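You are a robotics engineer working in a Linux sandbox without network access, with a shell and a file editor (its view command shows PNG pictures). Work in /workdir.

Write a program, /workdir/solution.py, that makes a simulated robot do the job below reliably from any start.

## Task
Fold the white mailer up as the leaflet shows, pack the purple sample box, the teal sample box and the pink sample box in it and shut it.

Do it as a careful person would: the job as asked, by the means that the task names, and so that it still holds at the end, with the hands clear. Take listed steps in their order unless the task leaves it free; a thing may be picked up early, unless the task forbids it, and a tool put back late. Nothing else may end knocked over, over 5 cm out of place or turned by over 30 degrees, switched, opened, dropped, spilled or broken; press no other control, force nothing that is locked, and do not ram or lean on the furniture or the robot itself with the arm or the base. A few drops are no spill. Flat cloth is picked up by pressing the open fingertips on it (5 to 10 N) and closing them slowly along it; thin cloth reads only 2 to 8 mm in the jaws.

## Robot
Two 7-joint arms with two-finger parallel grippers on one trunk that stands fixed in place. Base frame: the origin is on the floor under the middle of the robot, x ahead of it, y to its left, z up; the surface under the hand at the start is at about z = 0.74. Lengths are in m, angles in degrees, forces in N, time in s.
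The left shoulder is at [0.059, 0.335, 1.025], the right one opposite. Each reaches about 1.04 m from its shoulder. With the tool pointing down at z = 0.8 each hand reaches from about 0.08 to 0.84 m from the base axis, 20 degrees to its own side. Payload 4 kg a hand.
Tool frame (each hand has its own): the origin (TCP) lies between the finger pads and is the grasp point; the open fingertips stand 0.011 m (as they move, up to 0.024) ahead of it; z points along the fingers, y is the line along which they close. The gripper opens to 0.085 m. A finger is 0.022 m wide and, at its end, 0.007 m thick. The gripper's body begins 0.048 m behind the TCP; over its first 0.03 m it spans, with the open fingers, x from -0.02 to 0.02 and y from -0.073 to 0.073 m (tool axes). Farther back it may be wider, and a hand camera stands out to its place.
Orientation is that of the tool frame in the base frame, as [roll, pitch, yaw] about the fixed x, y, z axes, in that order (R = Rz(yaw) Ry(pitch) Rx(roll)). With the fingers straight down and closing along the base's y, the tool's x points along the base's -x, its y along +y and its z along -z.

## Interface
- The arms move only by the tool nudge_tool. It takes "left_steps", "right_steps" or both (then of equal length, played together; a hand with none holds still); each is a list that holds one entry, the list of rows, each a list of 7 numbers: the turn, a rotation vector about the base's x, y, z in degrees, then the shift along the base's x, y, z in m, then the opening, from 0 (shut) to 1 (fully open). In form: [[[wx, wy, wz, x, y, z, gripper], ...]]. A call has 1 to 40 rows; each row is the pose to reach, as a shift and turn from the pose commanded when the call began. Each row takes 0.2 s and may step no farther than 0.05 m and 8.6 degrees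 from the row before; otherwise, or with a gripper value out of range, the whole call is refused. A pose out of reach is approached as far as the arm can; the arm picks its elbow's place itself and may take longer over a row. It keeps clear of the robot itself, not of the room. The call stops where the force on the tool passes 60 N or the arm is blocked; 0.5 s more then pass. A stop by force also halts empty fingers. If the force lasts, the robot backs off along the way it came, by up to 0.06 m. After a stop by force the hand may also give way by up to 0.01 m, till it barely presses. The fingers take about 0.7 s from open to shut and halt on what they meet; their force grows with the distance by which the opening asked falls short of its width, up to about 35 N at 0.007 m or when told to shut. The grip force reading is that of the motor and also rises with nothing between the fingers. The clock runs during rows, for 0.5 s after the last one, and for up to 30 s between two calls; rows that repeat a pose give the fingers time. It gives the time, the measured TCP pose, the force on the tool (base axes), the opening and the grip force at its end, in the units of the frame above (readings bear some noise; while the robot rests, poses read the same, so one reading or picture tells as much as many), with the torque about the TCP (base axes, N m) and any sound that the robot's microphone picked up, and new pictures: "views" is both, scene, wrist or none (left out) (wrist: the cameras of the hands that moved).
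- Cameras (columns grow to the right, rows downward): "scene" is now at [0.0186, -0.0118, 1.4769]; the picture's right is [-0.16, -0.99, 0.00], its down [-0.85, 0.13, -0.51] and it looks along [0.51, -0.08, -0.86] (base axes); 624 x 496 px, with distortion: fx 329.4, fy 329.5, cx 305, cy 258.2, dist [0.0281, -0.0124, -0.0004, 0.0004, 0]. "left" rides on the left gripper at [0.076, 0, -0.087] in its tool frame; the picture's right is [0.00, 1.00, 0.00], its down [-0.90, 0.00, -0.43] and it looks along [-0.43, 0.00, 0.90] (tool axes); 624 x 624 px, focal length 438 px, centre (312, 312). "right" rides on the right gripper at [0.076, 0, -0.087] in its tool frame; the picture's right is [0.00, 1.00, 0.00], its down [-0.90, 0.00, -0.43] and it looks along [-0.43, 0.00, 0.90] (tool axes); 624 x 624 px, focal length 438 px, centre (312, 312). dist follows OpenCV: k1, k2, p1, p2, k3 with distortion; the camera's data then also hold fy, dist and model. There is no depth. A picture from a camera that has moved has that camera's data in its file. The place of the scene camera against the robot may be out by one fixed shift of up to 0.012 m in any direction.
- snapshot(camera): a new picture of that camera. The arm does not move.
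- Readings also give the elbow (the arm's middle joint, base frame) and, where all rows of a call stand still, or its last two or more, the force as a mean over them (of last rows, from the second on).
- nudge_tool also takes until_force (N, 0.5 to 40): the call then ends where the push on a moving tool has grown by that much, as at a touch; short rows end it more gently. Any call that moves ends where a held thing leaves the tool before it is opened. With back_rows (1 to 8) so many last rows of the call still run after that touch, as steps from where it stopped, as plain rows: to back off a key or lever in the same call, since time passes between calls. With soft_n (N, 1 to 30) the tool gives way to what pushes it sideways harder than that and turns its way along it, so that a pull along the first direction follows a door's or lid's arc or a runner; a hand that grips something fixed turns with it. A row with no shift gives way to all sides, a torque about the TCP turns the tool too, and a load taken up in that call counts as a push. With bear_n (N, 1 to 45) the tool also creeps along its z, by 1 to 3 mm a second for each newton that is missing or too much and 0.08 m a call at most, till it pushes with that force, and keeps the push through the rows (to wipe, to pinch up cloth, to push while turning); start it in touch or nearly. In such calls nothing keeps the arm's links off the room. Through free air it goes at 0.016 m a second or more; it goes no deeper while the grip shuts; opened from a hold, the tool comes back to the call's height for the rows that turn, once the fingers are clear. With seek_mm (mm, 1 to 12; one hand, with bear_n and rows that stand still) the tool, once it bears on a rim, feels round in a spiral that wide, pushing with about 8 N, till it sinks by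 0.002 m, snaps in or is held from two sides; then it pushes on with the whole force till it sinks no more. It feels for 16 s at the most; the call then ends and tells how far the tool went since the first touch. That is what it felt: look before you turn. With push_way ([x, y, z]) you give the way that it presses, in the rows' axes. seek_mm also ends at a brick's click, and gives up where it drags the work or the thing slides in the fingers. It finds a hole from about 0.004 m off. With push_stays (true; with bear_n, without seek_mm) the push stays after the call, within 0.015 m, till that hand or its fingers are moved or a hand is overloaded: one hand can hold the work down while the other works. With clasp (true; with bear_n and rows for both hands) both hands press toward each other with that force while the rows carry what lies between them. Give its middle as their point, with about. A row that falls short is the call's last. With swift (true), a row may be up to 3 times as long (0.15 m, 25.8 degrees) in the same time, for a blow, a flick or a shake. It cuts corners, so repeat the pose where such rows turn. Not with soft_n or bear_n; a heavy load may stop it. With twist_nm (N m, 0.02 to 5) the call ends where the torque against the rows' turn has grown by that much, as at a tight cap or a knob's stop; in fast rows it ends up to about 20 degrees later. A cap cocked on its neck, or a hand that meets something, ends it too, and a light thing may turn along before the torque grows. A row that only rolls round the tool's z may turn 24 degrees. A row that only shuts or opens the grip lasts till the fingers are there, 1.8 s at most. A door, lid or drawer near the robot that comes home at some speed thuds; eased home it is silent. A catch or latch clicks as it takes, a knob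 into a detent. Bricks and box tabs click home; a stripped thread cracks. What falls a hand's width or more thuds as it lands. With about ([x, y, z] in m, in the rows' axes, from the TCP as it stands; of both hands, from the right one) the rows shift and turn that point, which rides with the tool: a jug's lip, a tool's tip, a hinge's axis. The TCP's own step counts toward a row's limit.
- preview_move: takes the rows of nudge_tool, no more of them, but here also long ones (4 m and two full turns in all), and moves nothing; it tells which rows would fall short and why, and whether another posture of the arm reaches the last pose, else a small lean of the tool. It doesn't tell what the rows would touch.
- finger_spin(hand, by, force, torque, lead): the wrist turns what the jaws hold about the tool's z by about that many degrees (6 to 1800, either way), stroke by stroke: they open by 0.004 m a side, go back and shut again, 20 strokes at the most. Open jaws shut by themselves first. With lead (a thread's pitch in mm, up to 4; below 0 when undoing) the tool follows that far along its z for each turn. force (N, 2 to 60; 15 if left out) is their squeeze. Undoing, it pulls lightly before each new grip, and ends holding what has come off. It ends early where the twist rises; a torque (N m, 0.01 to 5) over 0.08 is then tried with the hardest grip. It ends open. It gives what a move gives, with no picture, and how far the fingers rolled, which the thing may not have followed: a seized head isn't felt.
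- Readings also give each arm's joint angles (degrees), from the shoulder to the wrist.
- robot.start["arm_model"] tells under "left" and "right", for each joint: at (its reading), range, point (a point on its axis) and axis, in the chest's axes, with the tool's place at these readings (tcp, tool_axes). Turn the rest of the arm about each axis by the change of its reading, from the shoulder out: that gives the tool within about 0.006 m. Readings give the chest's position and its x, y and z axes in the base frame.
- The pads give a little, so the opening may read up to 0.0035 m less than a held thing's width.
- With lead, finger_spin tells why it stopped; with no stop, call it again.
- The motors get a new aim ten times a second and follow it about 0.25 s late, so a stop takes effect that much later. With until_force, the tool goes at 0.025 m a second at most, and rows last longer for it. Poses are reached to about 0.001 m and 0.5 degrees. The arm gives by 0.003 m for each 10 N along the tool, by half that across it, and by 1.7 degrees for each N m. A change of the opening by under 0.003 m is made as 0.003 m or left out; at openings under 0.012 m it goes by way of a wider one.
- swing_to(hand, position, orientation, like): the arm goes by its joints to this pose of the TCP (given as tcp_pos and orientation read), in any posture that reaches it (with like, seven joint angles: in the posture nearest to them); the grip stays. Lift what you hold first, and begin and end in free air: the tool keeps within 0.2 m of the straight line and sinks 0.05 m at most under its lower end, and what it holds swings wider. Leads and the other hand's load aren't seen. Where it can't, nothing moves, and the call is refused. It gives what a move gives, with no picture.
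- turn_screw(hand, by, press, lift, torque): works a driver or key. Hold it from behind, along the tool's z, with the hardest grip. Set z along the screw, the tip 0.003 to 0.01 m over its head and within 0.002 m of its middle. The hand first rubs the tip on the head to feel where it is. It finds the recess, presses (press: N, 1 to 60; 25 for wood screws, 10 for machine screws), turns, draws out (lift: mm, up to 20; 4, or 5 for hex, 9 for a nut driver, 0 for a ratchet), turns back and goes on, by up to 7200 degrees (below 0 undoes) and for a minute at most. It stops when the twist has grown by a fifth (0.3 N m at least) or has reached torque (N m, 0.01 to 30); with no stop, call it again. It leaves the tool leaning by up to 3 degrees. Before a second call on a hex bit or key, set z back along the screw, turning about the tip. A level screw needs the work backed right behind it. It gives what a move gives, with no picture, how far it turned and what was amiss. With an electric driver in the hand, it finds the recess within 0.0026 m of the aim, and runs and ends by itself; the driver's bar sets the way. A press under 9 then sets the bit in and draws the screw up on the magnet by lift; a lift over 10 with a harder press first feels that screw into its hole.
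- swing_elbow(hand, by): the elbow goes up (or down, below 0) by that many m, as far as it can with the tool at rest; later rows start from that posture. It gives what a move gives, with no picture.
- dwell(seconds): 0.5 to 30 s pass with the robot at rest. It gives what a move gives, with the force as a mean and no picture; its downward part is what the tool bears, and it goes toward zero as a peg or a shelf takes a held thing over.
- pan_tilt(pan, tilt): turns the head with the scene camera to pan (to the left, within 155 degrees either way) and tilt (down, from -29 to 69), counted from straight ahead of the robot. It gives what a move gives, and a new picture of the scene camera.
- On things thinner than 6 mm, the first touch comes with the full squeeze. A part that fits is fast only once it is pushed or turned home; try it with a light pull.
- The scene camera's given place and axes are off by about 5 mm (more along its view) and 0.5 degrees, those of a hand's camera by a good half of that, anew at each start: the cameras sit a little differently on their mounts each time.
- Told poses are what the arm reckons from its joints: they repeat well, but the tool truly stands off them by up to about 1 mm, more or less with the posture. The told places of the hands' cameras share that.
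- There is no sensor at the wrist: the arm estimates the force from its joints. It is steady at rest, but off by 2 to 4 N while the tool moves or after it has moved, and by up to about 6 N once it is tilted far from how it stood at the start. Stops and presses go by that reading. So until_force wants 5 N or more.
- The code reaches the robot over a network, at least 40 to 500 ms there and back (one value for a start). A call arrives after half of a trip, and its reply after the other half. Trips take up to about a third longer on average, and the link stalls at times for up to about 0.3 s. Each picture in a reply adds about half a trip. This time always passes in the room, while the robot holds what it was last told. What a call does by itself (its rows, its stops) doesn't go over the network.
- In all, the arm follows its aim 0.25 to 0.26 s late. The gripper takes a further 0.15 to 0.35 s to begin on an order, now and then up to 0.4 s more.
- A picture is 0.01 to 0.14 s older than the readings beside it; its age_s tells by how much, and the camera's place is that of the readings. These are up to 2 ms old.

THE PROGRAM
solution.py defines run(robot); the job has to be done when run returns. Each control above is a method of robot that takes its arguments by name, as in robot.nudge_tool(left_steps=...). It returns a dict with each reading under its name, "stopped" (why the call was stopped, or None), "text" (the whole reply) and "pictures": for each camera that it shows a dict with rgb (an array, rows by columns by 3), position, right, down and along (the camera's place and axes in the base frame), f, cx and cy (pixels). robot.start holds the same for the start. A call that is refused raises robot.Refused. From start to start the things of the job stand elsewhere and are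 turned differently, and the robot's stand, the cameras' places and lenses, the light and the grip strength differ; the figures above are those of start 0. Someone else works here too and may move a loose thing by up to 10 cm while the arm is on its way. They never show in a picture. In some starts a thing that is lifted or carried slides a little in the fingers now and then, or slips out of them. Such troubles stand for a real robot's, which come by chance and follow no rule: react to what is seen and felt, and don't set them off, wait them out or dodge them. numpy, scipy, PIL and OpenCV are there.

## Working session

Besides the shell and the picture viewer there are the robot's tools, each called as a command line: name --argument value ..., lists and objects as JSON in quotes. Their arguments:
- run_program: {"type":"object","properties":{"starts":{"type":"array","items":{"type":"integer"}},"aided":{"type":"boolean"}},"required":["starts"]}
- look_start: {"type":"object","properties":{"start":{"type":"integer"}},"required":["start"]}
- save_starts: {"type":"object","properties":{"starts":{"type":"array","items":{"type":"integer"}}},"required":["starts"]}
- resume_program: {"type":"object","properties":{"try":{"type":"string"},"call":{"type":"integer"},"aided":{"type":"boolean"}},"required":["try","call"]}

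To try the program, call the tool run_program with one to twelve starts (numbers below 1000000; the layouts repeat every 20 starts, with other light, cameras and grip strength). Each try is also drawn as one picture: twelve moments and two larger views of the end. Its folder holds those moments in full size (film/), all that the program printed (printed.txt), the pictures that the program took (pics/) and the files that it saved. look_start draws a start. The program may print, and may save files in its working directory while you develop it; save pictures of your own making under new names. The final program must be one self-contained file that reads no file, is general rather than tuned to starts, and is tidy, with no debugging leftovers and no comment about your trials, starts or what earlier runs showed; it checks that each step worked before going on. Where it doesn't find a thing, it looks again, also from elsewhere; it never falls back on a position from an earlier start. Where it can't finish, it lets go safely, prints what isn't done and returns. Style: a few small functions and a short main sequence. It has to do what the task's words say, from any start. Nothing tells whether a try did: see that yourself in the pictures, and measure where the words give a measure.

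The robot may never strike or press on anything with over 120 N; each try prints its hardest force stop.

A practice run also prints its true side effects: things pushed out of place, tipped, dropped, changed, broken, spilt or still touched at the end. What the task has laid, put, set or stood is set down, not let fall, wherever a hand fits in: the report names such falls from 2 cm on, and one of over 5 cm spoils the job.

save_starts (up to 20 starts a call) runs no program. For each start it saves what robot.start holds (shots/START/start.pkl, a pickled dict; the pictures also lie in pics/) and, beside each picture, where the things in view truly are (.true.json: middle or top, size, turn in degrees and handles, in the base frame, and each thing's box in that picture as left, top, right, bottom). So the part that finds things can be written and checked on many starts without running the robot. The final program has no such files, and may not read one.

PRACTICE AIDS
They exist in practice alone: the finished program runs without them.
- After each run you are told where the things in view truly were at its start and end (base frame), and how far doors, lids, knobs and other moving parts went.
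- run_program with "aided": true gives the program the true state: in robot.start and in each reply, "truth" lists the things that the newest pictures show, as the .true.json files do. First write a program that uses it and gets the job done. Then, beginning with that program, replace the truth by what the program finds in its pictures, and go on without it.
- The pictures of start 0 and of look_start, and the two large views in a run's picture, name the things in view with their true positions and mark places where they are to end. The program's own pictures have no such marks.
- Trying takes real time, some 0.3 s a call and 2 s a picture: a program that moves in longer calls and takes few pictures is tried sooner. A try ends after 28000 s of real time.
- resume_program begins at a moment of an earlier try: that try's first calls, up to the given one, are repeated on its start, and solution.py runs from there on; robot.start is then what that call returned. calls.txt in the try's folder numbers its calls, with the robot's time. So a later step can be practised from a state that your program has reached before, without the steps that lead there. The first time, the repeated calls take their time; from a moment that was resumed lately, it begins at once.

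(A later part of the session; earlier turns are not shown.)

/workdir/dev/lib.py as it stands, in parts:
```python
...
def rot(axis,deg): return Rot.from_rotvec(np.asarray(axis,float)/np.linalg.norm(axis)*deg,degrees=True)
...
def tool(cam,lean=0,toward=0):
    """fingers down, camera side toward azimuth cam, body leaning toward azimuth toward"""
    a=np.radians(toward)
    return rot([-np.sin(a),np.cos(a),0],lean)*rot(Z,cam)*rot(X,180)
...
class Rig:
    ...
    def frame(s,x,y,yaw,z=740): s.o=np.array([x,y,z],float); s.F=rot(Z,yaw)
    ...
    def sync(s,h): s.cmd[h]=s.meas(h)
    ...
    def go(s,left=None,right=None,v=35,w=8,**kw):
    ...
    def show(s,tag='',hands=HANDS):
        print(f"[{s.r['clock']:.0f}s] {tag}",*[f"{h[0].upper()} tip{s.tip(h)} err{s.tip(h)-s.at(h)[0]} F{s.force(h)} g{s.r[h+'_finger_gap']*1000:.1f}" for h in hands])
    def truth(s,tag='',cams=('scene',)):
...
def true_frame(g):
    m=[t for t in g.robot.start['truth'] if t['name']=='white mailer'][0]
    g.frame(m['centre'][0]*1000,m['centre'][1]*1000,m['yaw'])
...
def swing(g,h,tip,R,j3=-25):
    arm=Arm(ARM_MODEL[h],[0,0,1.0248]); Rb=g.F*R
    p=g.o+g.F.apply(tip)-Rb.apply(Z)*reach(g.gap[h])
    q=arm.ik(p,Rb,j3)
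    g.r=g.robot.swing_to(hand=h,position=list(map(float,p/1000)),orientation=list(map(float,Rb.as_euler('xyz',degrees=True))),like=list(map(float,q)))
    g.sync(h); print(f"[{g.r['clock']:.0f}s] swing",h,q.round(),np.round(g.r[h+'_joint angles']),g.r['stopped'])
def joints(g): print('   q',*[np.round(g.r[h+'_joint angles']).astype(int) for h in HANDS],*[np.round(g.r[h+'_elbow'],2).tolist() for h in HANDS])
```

```bash
cd /workdir; cat > dev/e6.py <<'EOF'
def wall(phi,x):
    a=np.radians(phi)
    if phi<=90: return np.array([x,-56.5-62*np.cos(a)-1.5*np.sin(a)-11,max(1,62*np.sin(a)-11)])
    return np.array([x,-56.5-51*np.cos(a)-1.5*np.sin(a)-11,1.5+51*np.sin(a)-1.5*np.cos(a)])
def run(robot):
    g=Rig(robot); g.frame(508,64,-90); g.gap={'left':85,'right':0}
    g.go(right=[[45,-140,46],([45,-150,46],tool(90)),[45,-140,1]])
    for top in (50,70,90,110,125,140,150):
        pts=[wall(p,45) for p in list(range(10,top,5))+[top]]
        g.go(right=pts,v=8)
        g.show(str(top),['right']); g.truth()
        g.go(right=[p-[0,0,0] for p in pts[::-2]]+[[45,-140,1]],v=15); g.truth('released')
    robot.dwell(seconds=30); g.truth('30s')
    robot.dwell(seconds=30); g.truth('60s')
EOF
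dev/mk dev/e6.py
```

```text
(no output)
```

resume_program --try "010_start19" --call 22 --aided true

```text
start 19: the program ran to its end; ended at 176 s after 33 calls; force stops 0; side effects: mailer is still touched; mailer back is still touched; picture: runs/012_start19/film.png
truly, at the start (base frame, m): white mailer middle [0.503, 0.064, 0.741], turned -90.0 degrees; purple sample box middle [0.577, 0.346, 0.748], turned -86.0 degrees; white mailer inside top [0.507, 0.064, 0.743], turned -90.0 degrees; teal sample box middle [0.703, 0.358, 0.748], turned 169.0 degrees; pink sample box middle [0.738, -0.131, 0.748], turned 98.0 degrees; white mailer right front ear middle [0.415, -0.045, 0.741], turned to -0.0 degrees (shut 90.0, open 0.0); white mailer right outer wall middle [0.502, -0.056, 0.741], turned to -0.0 degrees (shut 90.0, open 0.0); white mailer right wall top middle [0.501, -0.091, 0.741], turned to 0.0 degrees (shut 90.0, open 0.0); white mailer right inner wall middle [0.501, -0.125, 0.741], turned to 0.0 degrees (shut 90.0, open 0.0); white mailer front wall middle [0.415, 0.065, 0.741], turned to 0.0 degrees (shut 90.0, open 0.0); white mailer right back ear middle [0.588, -0.046, 0.741], turned to 0.0 degrees (shut 90.0, open 0.0); roller bush middle [0.65, 0.57, 0.745], turned -90.0 degrees; white mailer back wall middle [0.591, 0.064, 0.741], turned to -0.0 degrees (shut 90.0, open 0.0); pinch roller middle [0.73, 0.53, 0.751], turned -90.0 degrees; roller bush middle [0.65, 0.63, 0.745], turned -90.0 degrees; white mailer left inner wall middle [0.504, 0.253, 0.741], turned to 0.0 degrees (shut 90.0, open 0.0)
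truly, at the end (base frame, m): white mailer middle [0.509, 0.064, 0.741], turned -90.0 degrees; purple sample box middle [0.577, 0.346, 0.748], turned -86.0 degrees; white mailer inside top [0.513, 0.064, 0.743], turned -90.0 degrees; teal sample box middle [0.703, 0.358, 0.748], turned 169.0 degrees; white mailer back wall middle [0.597, 0.064, 0.741], turned to -0.0 degrees (shut 90.0, open 0.0); white mailer front wall middle [0.444, 0.064, 0.772], turned to 75.8 degrees (shut 90.0, open 0.0); white mailer left back ear middle [0.595, 0.174, 0.742], turned to 0.3 degrees (shut 90.0, open 0.0); white mailer right front ear middle [0.444, -0.046, 0.771], turned to -0.8 degrees (shut 90.0, open 0.0); white mailer lid middle [0.683, 0.064, 0.741], turned to 0.0 degrees (shut 90.0, open 0.0); white mailer left outer wall middle [0.508, 0.184, 0.742], turned to 0.0 degrees (shut 90.0, open 0.0); white mailer right back ear middle [0.595, -0.046, 0.742], turned to 0.3 degrees (shut 90.0, open 0.0); white mailer right outer wall middle [0.509, -0.056, 0.742], turned to 0.0 degrees (shut 90.0, open 0.0); white mailer left wall top middle [0.508, 0.218, 0.742], turned to -0.0 degrees (shut 90.0, open 0.0); white mailer left front ear middle [0.444, 0.173, 0.771], turned to -0.8 degrees (shut 90.0, open 0.0); white mailer right lid wing middle [0.684, -0.037, 0.742], turned to 0.1 degrees (shut 90.0, open 0.0); white mailer right wall top middle [0.509, -0.091, 0.742], turned to -0.0 degrees (shut 90.0, open 0.0)
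truly, parts that move: white mailer right front ear turns from 90 (shut) to 0 (open) degrees: -0 at the start, -0.8 to -0 on the way, -0.8 at the end; white mailer right outer wall turns from 90 (shut) to 0 (open) degrees: -0 at the start, -0 to 0.1 on the way, 0 at the end; white mailer right wall top turns from 90 (shut) to 0 (open) degrees: 0 at the start, 0 to 0 on the way, -0 at the end; white mailer right inner wall turns from 90 (shut) to 0 (open) degrees: 0 at the start, 0 to 0 on the way, -0 at the end; white mailer front wall turns from 90 (shut) to 0 (open) degrees: 0 at the start, 0 to 134.7 on the way, 75.8 at the end; white mailer right back ear turns from 90 (shut) to 0 (open) degrees: 0 at the start, 0 to 0.3 on the way, 0.3 at the end; white mailer back wall turns from 90 (shut) to 0 (open) degrees: -0 at the start, -0 to -0 on the way, -0 at the end; white mailer left inner wall turns from 90 (shut) to 0 (open) degrees: 0 at the start, 0 to 0 on the way, 0 at the end
[56s] 50 R tip[  45.3 -110.6   36.6] err[ 0.3 -2.1  0.1] F[-0.4 -2.   0.1] g0.0
  T  [0. 1. 1.] -90.0 0 FW=47
  T released [0. 1. 1.] -90.0 0 FW=16
[62s] 70 R tip[ 44.9 -91.5  48.4] err[-0.1 -1.4  1.1] F[-2.5 -5.7  2.2] g0.0
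  T  [0. 1. 1.] -90.0 0 FW=68
  T released [0. 1. 1.] -90.0 0 FW=33
[69s] 90 R tip[ 44.8 -68.8  51.9] err[-0.2  0.2  0.9] F[-1.3 -3.9  1. ] g0.0
  T  [0. 1. 1.] -90.0 0 FW=89
  T released [0. 1. 1.] -90.0 0 FW=44
[77s] 110 R tip[ 44.9 -51.9  49.7] err[-0.1 -0.5 -0.2] F[-2.1 -4.4  0.4] g0.0
  T  [0. 1. 1.] -90.0 0 FW=108
  T released [0. 1. 1.] -90.0 0 FW=55
[88s] 125 R tip[ 45.6 -40.3  44.2] err[ 0.6 -0.8  0.1] F[-1.8 -3.7  1.3] g0.0
  T  [0. 1. 1.] -90.0 0 FW=123
  T released [0. 1. 1.] -90.0 0 FW=64
[98s] 140 R tip[ 45.  -32.7  39. ] err[-0.  -3.3  3.6] F[ -0.9 -10.2  11. ] g0.0
  T  [0. 1. 1.] -90.0 0 FW=133
  T released [0. 1. 1.] -90.0 0 FW=71
[109s] 150 R tip[ 45.1 -30.8  38.6] err[ 0.1 -6.7 10.3] F[  3.9 -17.8  23.4] g0.0
  T  [0. 1. 1.] -90.0 0 FW=135 LFE=-1 RFE=-1
  T released [0. 1. 1.] -90.0 0 FW=76 LFE=-1 RFE=-1
  T 30s [0. 1. 1.] -90.0 0 FW=76 LFE=-1 RFE=-1
  T 60s [0. 1. 1.] -90.0 0 FW=76 LFE=-1 RFE=-1
```

```bash
cd /workdir; cat > dev/e6.py <<'EOF'
def wall(phi,x):
    a=np.radians(phi)
    if phi<=90: return np.array([x,-56.5-62*np.cos(a)-1.5*np.sin(a)-11,max(1,62*np.sin(a)-11)])
    return np.array([x,-56.5-45*np.cos(a)-1.5*np.sin(a)-11,1.5+45*np.sin(a)-1.5*np.cos(a)])
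def run(robot):
    g=Rig(robot); g.frame(508,64,-90); g.gap={'left':85,'right':0}
    HL=tool(0,45,180)
    g.go(left=[([-10,57,30],HL),[-30,90,30],[-30,90,0]],v=15)
    g.go(right=[[45,-140,46],([45,-150,46],tool(90)),[45,-140,1]])
    lo=10
    for top,t in ((110,0),(110,0),(110,3),(110,10),(110,30),(130,0),(130,10),(145,0),(160,0),(172,0)):
        pts=[wall(p,45) for p in list(range(lo,top,10))+[top]]; lo=40
        g.go(right=pts,v=12)
        if t: robot.dwell(seconds=t)
        g.show(f'{top} {t}s',['right']); g.truth()
        g.go(right=[wall(p,45) for p in range(top,30,-15)]+[wall(35,45)],v=15); g.truth('released')
EOF
dev/mk dev/e6.py
```

```text
(no output)
```

resume_program --try "010_start19" --call 22 --aided true

```text
start 19: the program ran to its end; ended at 175 s after 46 calls; force stops 0; side effects: mailer is still touched; mailer lid is still touched; picture: runs/013_start19/film.png
truly, at the start (base frame, m): white mailer middle [0.503, 0.064, 0.741], turned -90.0 degrees; purple sample box middle [0.577, 0.346, 0.748], turned -86.0 degrees; white mailer inside top [0.507, 0.064, 0.743], turned -90.0 degrees; teal sample box middle [0.703, 0.358, 0.748], turned 169.0 degrees; pink sample box middle [0.738, -0.131, 0.748], turned 98.0 degrees; white mailer right front ear middle [0.415, -0.045, 0.741], turned to -0.0 degrees (shut 90.0, open 0.0); white mailer right outer wall middle [0.502, -0.056, 0.741], turned to -0.0 degrees (shut 90.0, open 0.0); white mailer right wall top middle [0.501, -0.091, 0.741], turned to 0.0 degrees (shut 90.0, open 0.0); white mailer right inner wall middle [0.501, -0.125, 0.741], turned to 0.0 degrees (shut 90.0, open 0.0); white mailer front wall middle [0.415, 0.065, 0.741], turned to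 0.0 degrees (shut 90.0, open 0.0); white mailer right back ear middle [0.588, -0.046, 0.741], turned to 0.0 degrees (shut 90.0, open 0.0); roller bush middle [0.65, 0.57, 0.745], turned -90.0 degrees; white mailer back wall middle [0.591, 0.064, 0.741], turned to -0.0 degrees (shut 90.0, open 0.0); pinch roller middle [0.73, 0.53, 0.751], turned -90.0 degrees; roller bush middle [0.65, 0.63, 0.745], turned -90.0 degrees; white mailer left inner wall middle [0.504, 0.253, 0.741], turned to 0.0 degrees (shut 90.0, open 0.0)
truly, at the end (base frame, m): white mailer middle [0.507, 0.063, 0.741], turned -90.0 degrees; purple sample box middle [0.577, 0.346, 0.748], turned -86.0 degrees; white mailer inside top [0.511, 0.063, 0.743], turned -90.0 degrees; teal sample box middle [0.703, 0.358, 0.748], turned 169.0 degrees; pink sample box middle [0.738, -0.131, 0.748], turned 98.0 degrees; white mailer back wall middle [0.596, 0.063, 0.741], turned to -0.0 degrees (shut 90.0, open 0.0); white mailer left back ear middle [0.594, 0.173, 0.742], turned to 0.4 degrees (shut 90.0, open 0.0); white mailer front wall middle [0.45, 0.063, 0.773], turned to 88.5 degrees (shut 90.0, open 0.0); white mailer right front ear middle [0.435, -0.042, 0.771], turned to -36.0 degrees (shut 90.0, open 0.0); white mailer lid middle [0.682, 0.063, 0.741], turned to 0.0 degrees (shut 90.0, open 0.0); white mailer left outer wall middle [0.507, 0.183, 0.742], turned to 0.0 degrees (shut 90.0, open 0.0); white mailer left wall top middle [0.507, 0.218, 0.742], turned to -0.0 degrees (shut 90.0, open 0.0); white mailer right back ear middle [0.594, -0.047, 0.742], turned to 0.3 degrees (shut 90.0, open 0.0); white mailer right outer wall middle [0.508, -0.057, 0.742], turned to 0.0 degrees (shut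 90.0, open 0.0); white mailer left front ear middle [0.435, 0.168, 0.771], turned to -36.0 degrees (shut 90.0, open 0.0); white mailer right lid wing middle [0.682, -0.037, 0.742], turned to 0.2 degrees (shut 90.0, open 0.0)
truly, parts that move: white mailer right front ear turns from 90 (shut) to 0 (open) degrees: -0 at the start, -74.2 to -0 on the way, -36 at the end; white mailer right outer wall turns from 90 (shut) to 0 (open) degrees: -0 at the start, -0 to 0.1 on the way, 0 at the end; white mailer right wall top turns from 90 (shut) to 0 (open) degrees: 0 at the start, 0 to 0 on the way, -0 at the end; white mailer right inner wall turns from 90 (shut) to 0 (open) degrees: 0 at the start, 0 to 0 on the way, 0 at the end; white mailer front wall turns from 90 (shut) to 0 (open) degrees: 0 at the start, 0 to 160.4 on the way, 88.5 at the end; white mailer right back ear turns from 90 (shut) to 0 (open) degrees: 0 at the start, 0 to 0.3 on the way, 0.3 at the end; white mailer back wall turns from 90 (shut) to 0 (open) degrees: -0 at the start, -0 to -0 on the way, -0 at the end; white mailer left inner wall turns from 90 (shut) to 0 (open) degrees: 0 at the start, 0 to 0 on the way, 0 at the end
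[58s] 110 0s R tip[ 45.5 -53.8  45.7] err[ 0.5 -0.2  1.4] F[-0.4 -3.5  0.9] g0.0
  T  [-0. -2.  1.] -90.0 0 FW=111
  T released [-0. -2.  1.] -90.0 0 FW=56
[64s] 110 0s R tip[ 45.2 -53.3  45.5] err[0.2 0.3 1.2] F[-0.6 -2.8  2.4] g0.0
  T  [-0. -2.  1.] -90.0 0 FW=111
  T released [-0. -2.  1.] -90.0 0 FW=59
[70s] 110 3s R tip[ 45.2 -53.2  45.1] err[0.2 0.4 0.8] F[-0.5 -2.4  3.1] g0.0
  T  [-0. -2.  1.] -90.0 0 FW=111
  T released [-0. -2.  1.] -90.0 0 FW=64
[80s] 110 10s R tip[ 45.2 -53.6  44.9] err[ 0.2 -0.   0.6] F[-2.8 -4.4  2. ] g0.0
  T  [-0. -1.  1.] -90.0 0 FW=111
  T released [-0. -1.  1.] -90.0 0 FW=65
[96s] 110 30s R tip[ 45.2 -53.7  44.5] err[ 0.2 -0.1  0.2] F[-0.4 -2.9  1.9] g0.0
  T  [ 1. -1.  1.] -90.0 0 FW=110
  T released [ 1. -1.  1.] -90.0 0 FW=65
[133s] 130 0s R tip[ 44.7 -39.7  37.5] err[-0.3  0.1  0.6] F[-2.  -1.   2.8] g0.0
  T  [ 1. -1.  1.] -90.0 0 FW=130
  T released [ 1. -1.  1.] -90.0 0 FW=70
[139s] 130 10s R tip[ 44.8 -40.   37.3] err[-0.2 -0.2  0.4] F[-3.  -4.2  3.4] g0.0
  T  [ 1. -1.  1.] -90.0 0 FW=129
  T released [ 1. -1.  1.] -90.0 0 FW=76
[156s] 145 0s R tip[ 45.2 -33.8  31.7] err[ 0.2 -2.3  3.2] F[ 0.5 -7.3  6.5] g0.0
  T  [ 1. -1.  1.] -90.0 0 FW=140 LFE=-10 RFE=-10
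  T released [ 1. -1.  1.] -90.0 0 FW=79 LFE=-1 RFE=-1
[163s] 160 0s R tip[ 45.3 -30.3  27.4] err[ 0.3 -4.6  9.1] F[  1.7 -14.1  18.3] g0.0
  T  [ 1. -1.  1.] -90.0 0 FW=147 LFE=-26 RFE=-26
  T released [ 1. -1.  1.] -90.0 0 FW=83 LFE=-16 RFE=-16
[171s] 172 0s R tip[ 45.  -25.1  17.7] err[ 0.  -2.   8.5] F[ 2.3 -8.7 17.4] g0.0
  T  [ 1. -1.  1.] -90.0 0 FW=160 LFE=-74 RFE=-74
  T released [ 1. -1.  1.] -90.0 0 FW=88 LFE=-36 RFE=-36
```

```bash
cd /workdir; cat >> dev/lib.py <<'EOF'
def A(*v): return np.array(v,float)
def turn(o,axis,deg,p): return o+rot(axis,deg).apply(np.asarray(p,float)-o)
CORN=np.array([[a*11,b*7,0] for a in (1,-1) for b in (1,-1)],float)
def touch(corner,n,R,face,u):
    """tip place at which the panel's outer corner lies u above the tip on the given face (tool axes), or the tip's edge on the panel"""
    tip=corner-R.apply(face)+R.apply(Z)*u
    e=max((tip+R.apply(CORN)-corner)@n)
    return tip-max(e,0)*n
def low(R,gap=0): return -min(R.apply(CORN+np.sign(CORN)*[0,gap/2,0])[:,2])
def hold(g,h,x,y,R,gap=0,depth=10,z=3,above=60):
    z0=z+low(R,gap)
    g.go(**{h:[([x,y,z0+above],R,gap),[x,y,z0+8]]}); g.sync(h)
    g.go(**{h:[([x,y,z0-depth],R)]},v=6)
def rise(g,h,z): 
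    p=g.at(h)[0]; g.go(**{h:[[p[0],p[1],z]]})
def refit(g,tag='',cams=('scene',)):
    T=g.truth(tag,cams)
    m=T.get('white mailer')
    if m:
        a,b=[T.get('white mailer '+n) for n in ('left outer wall','right outer wall')]
        yaw=m['yaw']
        if a and b:
            d=np.subtract(b['pivot'],a['pivot']); yaw=(yaw+np.degrees(np.arctan2(d[1],d[0])))/2
        g.frame(m['centre'][0]*1000,m['centre'][1]*1000,yaw)
    return T
EOF
cat > dev/ops.py <<'EOF'
def back_wall(g):
    HL=tool(0,30,180); W=tool(-90,0,0)
    swing(g,'left',[-100,-20,200],HL); swing(g,'right',[150,200,200],W)
    g.go(left=[(None,None,0)],right=[(None,None,0)])
    hold(g,'left',-30,-25,HL)
    o=A(0,56.5,1.5); m=A(0.336,0.942,0); C=A(105,214.7,0)
    off=A(7,11,0)
    g.go(right=[(C+off+m*6+[0,0,60],W),C+off+m*6+[0,0,8]]); g.sync('right')
    g.go(right=[(C+off+m*6,W),C+off-m*4],v=4); g.show('pushed')
    for rng in (range(2,11,2),range(12,25,2),range(26,41,2)):
        g.go(right=[turn(o,X,p,C-m*4)+off for p in rng],v=8); g.show('lift',['right']); g.truth()
    g.go(right=[turn(o,X,40,C+m*15)+off],v=8); g.truth('released')
    def at(p,W=W): return touch(turn(o,X,p,C),rot(X,p).apply(Z),W,A(11,0,0),12)+[7,0,0]
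    g.go(right=[at(8)+[0,30,60],at(8)+[0,10,0]])
    W2=tool(-90,15,0)
    g.go(right=[at(p) for p in range(8,40,4)]+[(at(p,W2),W2) for p in range(40,101,5)],v=15); g.robot.dwell(seconds=2); g.show('100'); g.truth()
    g.go(right=[at(p,W2) for p in range(95,39,-5)],v=20); g.truth('released')
    rise(g,'left',40); hold(g,'left',-165,-10,tool(0,20,180),gap=50,above=40)
    g.go(right=[at(p,W2) for p in range(45,131,5)],v=15); g.show('130'); g.truth()
    g.go(right=[at(p,W2) for p in (135,139)],v=15); g.robot.dwell(seconds=5); g.show('139'); g.truth()
    g.go(right=[at(p,W2) for p in range(135,59,-5)],v=20); refit(g,'released')
    p=g.at('right')[0]; g.go(right=[p+[80,0,0],[220,0,200]]); joints(g)
EOF
cat > dev/e7.py <<'EOF'
def run(robot):
    g=Rig(robot); true_frame(g)
    back_wall(g)
EOF
dev/mk dev/ops.py dev/e7.py
```

```text
(no output)
```

run_program --starts '[19]' --aided true

```text
start 19: the program ran to its end; ended at 72 s after 32 calls; force stops 0; side effects: mailer left inner is still touched; picture: runs/014_start19/film.png
truly, at the start (base frame, m): white mailer middle [0.503, 0.064, 0.741], turned -90.0 degrees; purple sample box middle [0.577, 0.346, 0.748], turned -86.0 degrees; white mailer inside top [0.507, 0.064, 0.743], turned -90.0 degrees; teal sample box middle [0.703, 0.358, 0.748], turned 169.0 degrees; pink sample box middle [0.738, -0.131, 0.748], turned 98.0 degrees; white mailer right front ear middle [0.415, -0.045, 0.741], turned to -0.0 degrees (shut 90.0, open 0.0); white mailer right outer wall middle [0.502, -0.056, 0.741], turned to -0.0 degrees (shut 90.0, open 0.0); white mailer right wall top middle [0.501, -0.091, 0.741], turned to 0.0 degrees (shut 90.0, open 0.0); white mailer right inner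 wall middle [0.501, -0.125, 0.741], turned to 0.0 degrees (shut 90.0, open 0.0); white mailer front wall middle [0.415, 0.065, 0.741], turned to 0.0 degrees (shut 90.0, open 0.0); white mailer right back ear middle [0.588, -0.046, 0.741], turned to 0.0 degrees (shut 90.0, open 0.0); roller bush middle [0.65, 0.57, 0.745], turned -90.0 degrees; white mailer back wall middle [0.591, 0.064, 0.741], turned to -0.0 degrees (shut 90.0, open 0.0); pinch roller middle [0.73, 0.53, 0.751], turned -90.0 degrees; roller bush middle [0.65, 0.63, 0.745], turned -90.0 degrees; white mailer left inner wall middle [0.504, 0.253, 0.741], turned to 0.0 degrees (shut 90.0, open 0.0)
truly, at the end (base frame, m): white mailer middle [0.503, 0.064, 0.742], turned -90.0 degrees; purple sample box middle [0.577, 0.346, 0.748], turned -86.0 degrees; white mailer inside top [0.507, 0.064, 0.743], turned -90.0 degrees; teal sample box middle [0.703, 0.358, 0.748], turned 169.0 degrees; pink sample box middle [0.738, -0.131, 0.748], turned 98.0 degrees; white mailer left wall top middle [0.504, 0.219, 0.741], turned to -0.5 degrees (shut 90.0, open 0.0); white mailer left inner wall middle [0.505, 0.253, 0.741], turned to 0.6 degrees (shut 90.0, open 0.0); white mailer left outer wall middle [0.504, 0.184, 0.742], turned to -0.0 degrees (shut 90.0, open 0.0); white mailer left front ear middle [0.417, 0.175, 0.742], turned to 0.0 degrees (shut 90.0, open 0.0); white mailer left back ear middle [0.591, 0.173, 0.742], turned to 0.0 degrees (shut 90.0, open 0.0); white mailer front wall middle [0.415, 0.065, 0.742], turned to 0.0 degrees (shut 90.0, open 0.0); white mailer back wall middle [0.591, 0.063, 0.742], turned to 0.2 degrees (shut 90.0, open 0.0); white mailer left lid wing middle [0.679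, 0.163, 0.742], turned to 0.1 degrees (shut 90.0, open 0.0); white mailer lid middle [0.677, 0.063, 0.742], turned to -0.3 degrees (shut 90.0, open 0.0); white mailer right front ear middle [0.415, -0.045, 0.742], turned to 0.0 degrees (shut 90.0, open 0.0); white mailer right outer wall middle [0.502, -0.056, 0.742], turned to 0.0 degrees (shut 90.0, open 0.0)
truly, parts that move: white mailer right front ear turns from 90 (shut) to 0 (open) degrees: -0 at the start, -0 to -0 on the way, 0 at the end; white mailer right outer wall turns from 90 (shut) to 0 (open) degrees: -0 at the start, -0 to -0 on the way, 0 at the end; white mailer right wall top turns from 90 (shut) to 0 (open) degrees: 0 at the start, 0 to 0 on the way, -0 at the end; white mailer right inner wall turns from 90 (shut) to 0 (open) degrees: 0 at the start, 0 to 0 on the way, 0 at the end; white mailer front wall turns from 90 (shut) to 0 (open) degrees: 0 at the start, 0 to 0 on the way, 0 at the end; white mailer right back ear turns from 90 (shut) to 0 (open) degrees: 0 at the start, 0 to 0 on the way, 0 at the end; white mailer back wall turns from 90 (shut) to 0 (open) degrees: -0 at the start, -0 to 6.4 on the way, 0.2 at the end; white mailer left inner wall turns from 90 (shut) to 0 (open) degrees: 0 at the start, 0 to 0.6 on the way, 0.6 at the end
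[13s] swing left [-17.  27. -25. 102. -24.  53.  99.] [-18.  27. -27. 102. -23.  52.  98.] None
[17s] swing right [ 18.  65. -25.  17.  23. 100. 155.] [ 18.  65. -23.  18.  21.  99. 156.] None
[27s] pushed L tip[-29.9 -25.2   7.3] err[ 0.1 -0.2  8.8] F[-3.8 -4.6 19.2] g0.0 R tip[111.3 222.9   0.1] err[0.7 1.  0.1] F[-2.1  1.6  0. ] g0.0
[29s] lift R tip[111.2 220.6  26.7] err[ 0.6  0.8 -0.1] F[-2.8  1.2  0.1] g0.0
  T  [0. 0. 1.] -90.0 0 BW=6 LID=4 RLW=3
[31s] lift R tip[111.  210.1  62.6] err[ 0.3  1.  -0.3] F[-1.   1.5  1.4] g0.0
  T  [0. 0. 1.] -90.0 0 RLW=1
[34s] lift R tip[110.8 187.   99.9] err[0.1 0.3 0.3] F[ 0.1 -0.8 -0.1] g0.0
  T  [0. 0. 1.] -90.0 0 RLW=1
  T released [0. 0. 1.] -90.0 0 RLW=1
   ! right hand out of reach, approached as far as the arm can: row 1 (row 1: joint 4 at its end (1 is at the shoulder); short by 0.005 m and 0.0 degrees)
[42s] 100 L tip[-29.8 -25.1   7.3] err[ 0.2 -0.1  8.8] F[-3.1 -4.2 18.9] g0.0 R tip[112.3  32.3 229.4] err[  3.4 -11.5  83.1] F[-1.1 -2.1 -1.9] g0.0
  T  [0. 0. 1.] -90.0 0 
  T released [0. 0. 1.] -90.0 0 RLW=1
[58s] 130 L tip[-165.2  -10.     5.1] err[-0.2  0.   8.3] F[-3.4 -3.3 19.5] g52.0 R tip[112.3 -36.8 199.8] err[  3.4 -10.3  82.2] F[-0.7  0.   1.4] g0.0
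  T  [0. 0. 2.] -90.0 0 
[59s] 139 L tip[-165.2  -10.     5.1] err[-0.2  0.   8.3] F[-3.3 -3.  19.7] g52.0 R tip[112.4 -54.8 184.5] err[  3.5 -10.5  82.1] F[-2.5  0.3 -0.1] g0.0
  T  [0. 0. 2.] -90.0 0 
  T released [0. 0. 2.] -90.0 0 LIW=1 RLW=1
   q [-13  45 -18 108 -15  29 104] [  6  19  -8  86 -13  72 171] [0.34, 0.4, 1.33] [0.2, -0.32, 1.42]
```

```bash
cd /workdir; ls; ls dev runs; cat dev/lib.py; cat dev/ops.py; cat dev/e7.py; cat dev/e6.py
```

```text
__pycache__
dev
pics
runs
shots
solution.py
start0
tmp
dev:
e1.py
e2.py
e3.py
e4.py
e5.py
e6.py
e7.py
kin.py
lib.py
mk
ops.py

runs:
002_start0
003_start0
004_start0
005_start19
006_start19
007_start19
008_start19
009_start19
010_start19
011_start19
012_start19
013_start19
014_start19
import numpy as np, cv2, json
from scipy.spatial.transform import Rotation as Rot
np.set_printoptions(precision=1,suppress=True,linewidth=200)
HANDS=('left','right')
def rot(axis,deg): return Rot.from_rotvec(np.asarray(axis,float)/np.linalg.norm(axis)*deg,degrees=True)
X,Y,Z=np.eye(3)
def tool(cam,lean=0,toward=0):
    """fingers down, camera side toward azimuth cam, body leaning toward azimuth toward"""
    a=np.radians(toward)
    return rot([-np.sin(a),np.cos(a),0],lean)*rot(Z,cam)*rot(X,180)
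def reach(gap):
    return np.sqrt(57.1**2-(gap/2-4.9)**2)-32.6
class Rig:
    def __init__(s,robot):
        s.robot=robot; s.r=robot.start; s.cmd={}; s.gap={}
        s.o=np.zeros(3); s.F=Rot.identity()
        for h in HANDS:
            s.sync(h); g=s.r[h+'_finger_gap']*1000; s.gap[h]=85 if g>84 else (0 if g<5 else g)
    def frame(s,x,y,yaw,z=740): s.o=np.array([x,y,z],float); s.F=rot(Z,yaw)
    def meas(s,h): return np.array(s.r[h+'_tcp_pos'])*1000, Rot.from_euler('xyz',s.r[h+'_orientation'],degrees=True)
    def sync(s,h): s.cmd[h]=s.meas(h)
    def local(s,h,pr):
        p,R=pr; return s.F.inv().apply(p+R.apply(Z)*reach(s.gap[h])-s.o), s.F.inv()*R
    def tip(s,h): return s.local(h,s.meas(h))[0]
    def at(s,h): return s.local(h,s.cmd[h])
    def force(s,h): return s.F.inv().apply(s.r[h+'_wrist_force'])
    def path(s,h,pts,v,w):
        p,R=s.at(h); g=s.gap[h]; out=[]
        for q in pts:
            if not isinstance(q,tuple) or np.isscalar(q[0]): q=(q,)
            p1=np.array(q[0],float) if q[0] is not None else p
            R1=q[1] if len(q)>1 and q[1] is not None else R
            g1=q[2] if len(q)>2 else g
            rv=(R1*R.inv()).as_rotvec(degrees=True)
            n=max(1,int(np.ceil(max(np.linalg.norm(p1-p)/v,np.linalg.norm(rv)/w,abs(g1-g)/25))))
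            for k in range(1,n+1):
                t=k/n; gk=g+(g1-g)*t; Rk=s.F*Rot.from_rotvec(rv*t,degrees=True)*R
                out.append((s.o+s.F.apply(p+(p1-p)*t)-Rk.apply(Z)*reach(gk),Rk,gk))
            p,R,g=p1,R1,g1
        return out
    def go(s,left=None,right=None,v=35,w=8,**kw):
        P={h:s.path(h,q,v,w) for h,q in (('left',left),('right',right)) if q}
        n=max(map(len,P.values()))
        for h in P: P[h]+=[P[h][-1]]*(n-len(P[h]))
        i=0
        while i<n:
            j=min(n,i+40)
            for h in P:
                for k in range(i,j):
                    if (P[h][k][1]*s.cmd[h][1].inv()).magnitude()>2.9: j=k; break
            a={}
            for h in P:
                p0,R0=s.cmd[h]
                a[h+'_steps']=[[[*map(float,(R*R0.inv()).as_rotvec(degrees=True)),*map(float,(p-p0)/1000),float(min(1,max(0,g/85)))] for p,R,g in P[h][i:j]]]
            s.r=s.robot.nudge_tool(**a,**kw)
            for h in P: s.cmd[h]=P[h][j-1][:2]; s.gap[h]=P[h][j-1][2]
            extra=[l for l in s.r['text'].split('\n') if not l.startswith(('clock','left_','right_','chest','head','left joints','right joints'))]
            if extra: print('   !',' | '.join(extra)[:300])
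            if s.r['stopped']:
                for h in P: s.sync(h)
                return s.r['stopped']
            i=j
    def show(s,tag='',hands=HANDS):
        print(f"[{s.r['clock']:.0f}s] {tag}",*[f"{h[0].upper()} tip{s.tip(h)} err{s.tip(h)-s.at(h)[0]} F{s.force(h)} g{s.r[h+'_finger_gap']*1000:.1f}" for h in hands])
    def truth(s,tag='',cams=('scene',)):
        T={}
        for c in cams:
            r=s.robot.snapshot(camera=c)
            for t in r.get('truth') or []: T[t['name']]=t
        ab=lambda n:''.join(w[0] for w in n.split()[2:]).upper() if len(n.split())>3 else 'LID'
        m=T.get('white mailer')
        pos=(s.F.inv().apply(np.array(m['centre'])*1000-s.o),m['yaw'],m['tilt']) if m else None
        print('  T',tag,*(pos or ()),' '.join(f"{ab(n)}={t['now']:.0f}" for n,t in sorted(T.items()) if 'now' in t and abs(t['now'])>0.5))
        return T
def true_frame(g):
    m=[t for t in g.robot.start['truth'] if t['name']=='white mailer'][0]
    g.frame(m['centre'][0]*1000,m['centre'][1]*1000,m['yaw'])
def rodr(a,t):
    K=np.array([[0,-a[2],a[1]],[a[2],0,-a[0]],[-a[1],a[0],0]]); return np.eye(3)+np.sin(t)*K+(1-np.cos(t))*K@K
class Arm:
    def __init__(s,m,c):
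        c=np.array(c)*1000
        s.at=np.array(m['at']); s.rng=np.array(m['range']); s.pt=np.array(m['point'])*1000+c
        s.ax=np.array(m['axis']); s.ax/=np.linalg.norm(s.ax,axis=1)[:,None]; s.tcp=np.array(m['tcp'])*1000+c; s.R=np.array(m['tool_axes']).T
    def fk(s,q):
        R=np.eye(3); t=np.zeros(3); P=[];A=[]
        for i in range(7):
            P.append(R@s.pt[i]+t); A.append(R@s.ax[i])
            Ri=rodr(s.ax[i],np.radians(q[i]-s.at[i])); t=t+R@(s.pt[i]-Ri@s.pt[i]); R=R@Ri
        return R@s.tcp+t,R@s.R,np.array(P),np.array(A)
    def ik(s,p,R,j3=-25):
        q=np.array([0,30,j3,85,15,70,0.])
        for it in range(60):
            p0,R0,P,A=s.fk(q)
            e=np.r_[(p-p0)/300,(R*Rot.from_matrix(R0).inv()).as_rotvec()]
            J=np.vstack([np.cross(A,p0-P).T/300,A.T])[:,[0,1,3,4,5,6]]
            d=np.degrees(np.linalg.solve(J.T@J+1e-3*np.eye(6),J.T@e))
            q[[0,1,3,4,5,6]]+=d*min(1,15/max(1e-9,abs(d).max()))
            if abs(d).max()<0.05: break
        q[6]=(q[6]+180)%360-180
        return q
ARM_MODEL={'left': {'at': [-6.16, 29.62, -39.26, 81.16, 18.81, 75.91, 145.96], 'range': [[-175.0, 175.0], [-126.0, 126.0], [-175.0, 175.0], [2.0, 145.0], [-175.0, 175.0], [-117.0, 117.0], [-175.0, 175.0]], 'point': [[0.06, 0.33, -0.1284], [0.0594, 0.3353, 0.0], [0.1621, 0.3528, 0.1829], [0.2625, 0.3587, 0.3678], [0.4271, 0.2404, 0.3188], [0.5122, 0.1828, 0.2929], [0.5119, 0.1828, 0.1255]], 'axis': [[0.0, 0.0, -1.0], [-0.1073, 0.9942, 0.0], [0.4914, 0.053, 0.8693], [0.464, 0.8288, -0.3128], [0.8038, -0.5423, -0.2445], [0.5593, 0.829, -0.0001], [-0.001, 0.0006, -1.0]], 'slides': [False, False, False, False, False, False, False], 'tcp': [0.5118, 0.1828, -0.0166], 'tool_axes': [[-1.0, -0.0006, 0.001], [-0.0006, 1.0, 0.0006], [-0.001, 0.0006, -1.0]]},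 'right': {'at': [-14.08, 31.9, -50.1, 84.35, 24.77, 75.3, 141.96], 'range': [[-175.0, 175.0], [-126.0, 126.0], [-175.0, 175.0], [2.0, 145.0], [-175.0, 175.0], [-117.0, 117.0], [-175.0, 175.0]], 'point': [[0.06, -0.33, -0.1284], [0.0587, -0.3352, 0.0], [0.165, -0.3684, 0.1786], [0.2698, -0.3905, 0.3598], [0.4256, -0.2613, 0.3095], [0.5061, -0.198, 0.2826], [0.506, -0.1978, 0.1151]], 'axis': [[0.0, 0.0, 1.0], [0.2432, 0.97, 0.0], [-0.5126, 0.1285, -0.8489], [-0.4757, 0.7806, 0.4054], [-0.7618, -0.596, 0.2538], [-0.6162, 0.7876, 0.0003], [0.0001, -0.0002, 1.0]], 'slides': [False, False, False, False, False, False, False], 'tcp': [0.506, -0.1978, -0.0269], 'tool_axes': [[-1.0, 0.0, 0.0001], [0.0, 1.0, 0.0002], [-0.0001, 0.0002, -1.0]]}}
def swing(g,h,tip,R,j3=-25):
    arm=Arm(ARM_MODEL[h],[0,0,1.0248]); Rb=g.F*R
    p=g.o+g.F.apply(tip)-Rb.apply(Z)*reach(g.gap[h])
    q=arm.ik(p,Rb,j3)
    g.r=g.robot.swing_to(hand=h,position=list(map(float,p/1000)),orientation=list(map(float,Rb.as_euler('xyz',degrees=True))),like=list(map(float,q)))
    g.sync(h); print(f"[{g.r['clock']:.0f}s] swing",h,q.round(),np.round(g.r[h+'_joint angles']),g.r['stopped'])
def joints(g): print('   q',*[np.round(g.r[h+'_joint angles']).astype(int) for h in HANDS],*[np.round(g.r[h+'_elbow'],2).tolist() for h in HANDS])
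def A(*v): return np.array(v,float)
def turn(o,axis,deg,p): return o+rot(axis,deg).apply(np.asarray(p,float)-o)
CORN=np.array([[a*11,b*7,0] for a in (1,-1) for b in (1,-1)],float)
def touch(corner,n,R,face,u):
    """tip place at which the panel's outer corner lies u above the tip on the given face (tool axes), or the tip's edge on the panel"""
    tip=corner-R.apply(face)+R.apply(Z)*u
    e=max((tip+R.apply(CORN)-corner)@n)
    return tip-max(e,0)*n
def low(R,gap=0): return -min(R.apply(CORN+np.sign(CORN)*[0,gap/2,0])[:,2])
def hold(g,h,x,y,R,gap=0,depth=10,z=3,above=60):
    z0=z+low(R,gap)
    g.go(**{h:[([x,y,z0+above],R,gap),[x,y,z0+8]]}); g.sync(h)
    g.go(**{h:[([x,y,z0-depth],R)]},v=6)
def rise(g,h,z): 
    p=g.at(h)[0]; g.go(**{h:[[p[0],p[1],z]]})
def refit(g,tag='',cams=('scene',)):
    T=g.truth(tag,cams)
    m=T.get('white mailer')
    if m:
        a,b=[T.get('white mailer '+n) for n in ('left outer wall','right outer wall')]
        yaw=m['yaw']
        if a and b:
            d=np.subtract(b['pivot'],a['pivot']); yaw=(yaw+np.degrees(np.arctan2(d[1],d[0])))/2
        g.frame(m['centre'][0]*1000,m['centre'][1]*1000,yaw)
    return T
def back_wall(g):
    HL=tool(0,30,180); W=tool(-90,0,0)
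    swing(g,'left',[-100,-20,200],HL); swing(g,'right',[150,200,200],W)
    g.go(left=[(None,None,0)],right=[(None,None,0)])
    hold(g,'left',-30,-25,HL)
    o=A(0,56.5,1.5); m=A(0.336,0.942,0); C=A(105,214.7,0)
    off=A(7,11,0)
    g.go(right=[(C+off+m*6+[0,0,60],W),C+off+m*6+[0,0,8]]); g.sync('right')
    g.go(right=[(C+off+m*6,W),C+off-m*4],v=4); g.show('pushed')
    for rng in (range(2,11,2),range(12,25,2),range(26,41,2)):
        g.go(right=[turn(o,X,p,C-m*4)+off for p in rng],v=8); g.show('lift',['right']); g.truth()
    g.go(right=[turn(o,X,40,C+m*15)+off],v=8); g.truth('released')
    def at(p,W=W): return touch(turn(o,X,p,C),rot(X,p).apply(Z),W,A(11,0,0),12)+[7,0,0]
    g.go(right=[at(8)+[0,30,60],at(8)+[0,10,0]])
    W2=tool(-90,15,0)
    g.go(right=[at(p) for p in range(8,40,4)]+[(at(p,W2),W2) for p in range(40,101,5)],v=15); g.robot.dwell(seconds=2); g.show('100'); g.truth()
    g.go(right=[at(p,W2) for p in range(95,39,-5)],v=20); g.truth('released')
    rise(g,'left',40); hold(g,'left',-165,-10,tool(0,20,180),gap=50,above=40)
    g.go(right=[at(p,W2) for p in range(45,131,5)],v=15); g.show('130'); g.truth()
    g.go(right=[at(p,W2) for p in (135,139)],v=15); g.robot.dwell(seconds=5); g.show('139'); g.truth()
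    g.go(right=[at(p,W2) for p in range(135,59,-5)],v=20); refit(g,'released')
    p=g.at('right')[0]; g.go(right=[p+[80,0,0],[220,0,200]]); joints(g)
def run(robot):
    g=Rig(robot); true_frame(g)
    back_wall(g)
def wall(phi,x):
    a=np.radians(phi)
    if phi<=90: return np.array([x,-56.5-62*np.cos(a)-1.5*np.sin(a)-11,max(1,62*np.sin(a)-11)])
    return np.array([x,-56.5-45*np.cos(a)-1.5*np.sin(a)-11,1.5+45*np.sin(a)-1.5*np.cos(a)])
def run(robot):
    g=Rig(robot); g.frame(508,64,-90); g.gap={'left':85,'right':0}
    HL=tool(0,45,180)
    g.go(left=[([-10,57,30],HL),[-30,90,30],[-30,90,0]],v=15)
    g.go(right=[[45,-140,46],([45,-150,46],tool(90)),[45,-140,1]])
    lo=10
    for top,t in ((110,0),(110,0),(110,3),(110,10),(110,30),(130,0),(130,10),(145,0),(160,0),(172,0)):
        pts=[wall(p,45) for p in list(range(lo,top,10))+[top]]; lo=40
        g.go(right=pts,v=12)
        if t: robot.dwell(seconds=t)
        g.show(f'{top} {t}s',['right']); g.truth()
        g.go(right=[wall(p,45) for p in range(top,30,-15)]+[wall(35,45)],v=15); g.truth('released')
```

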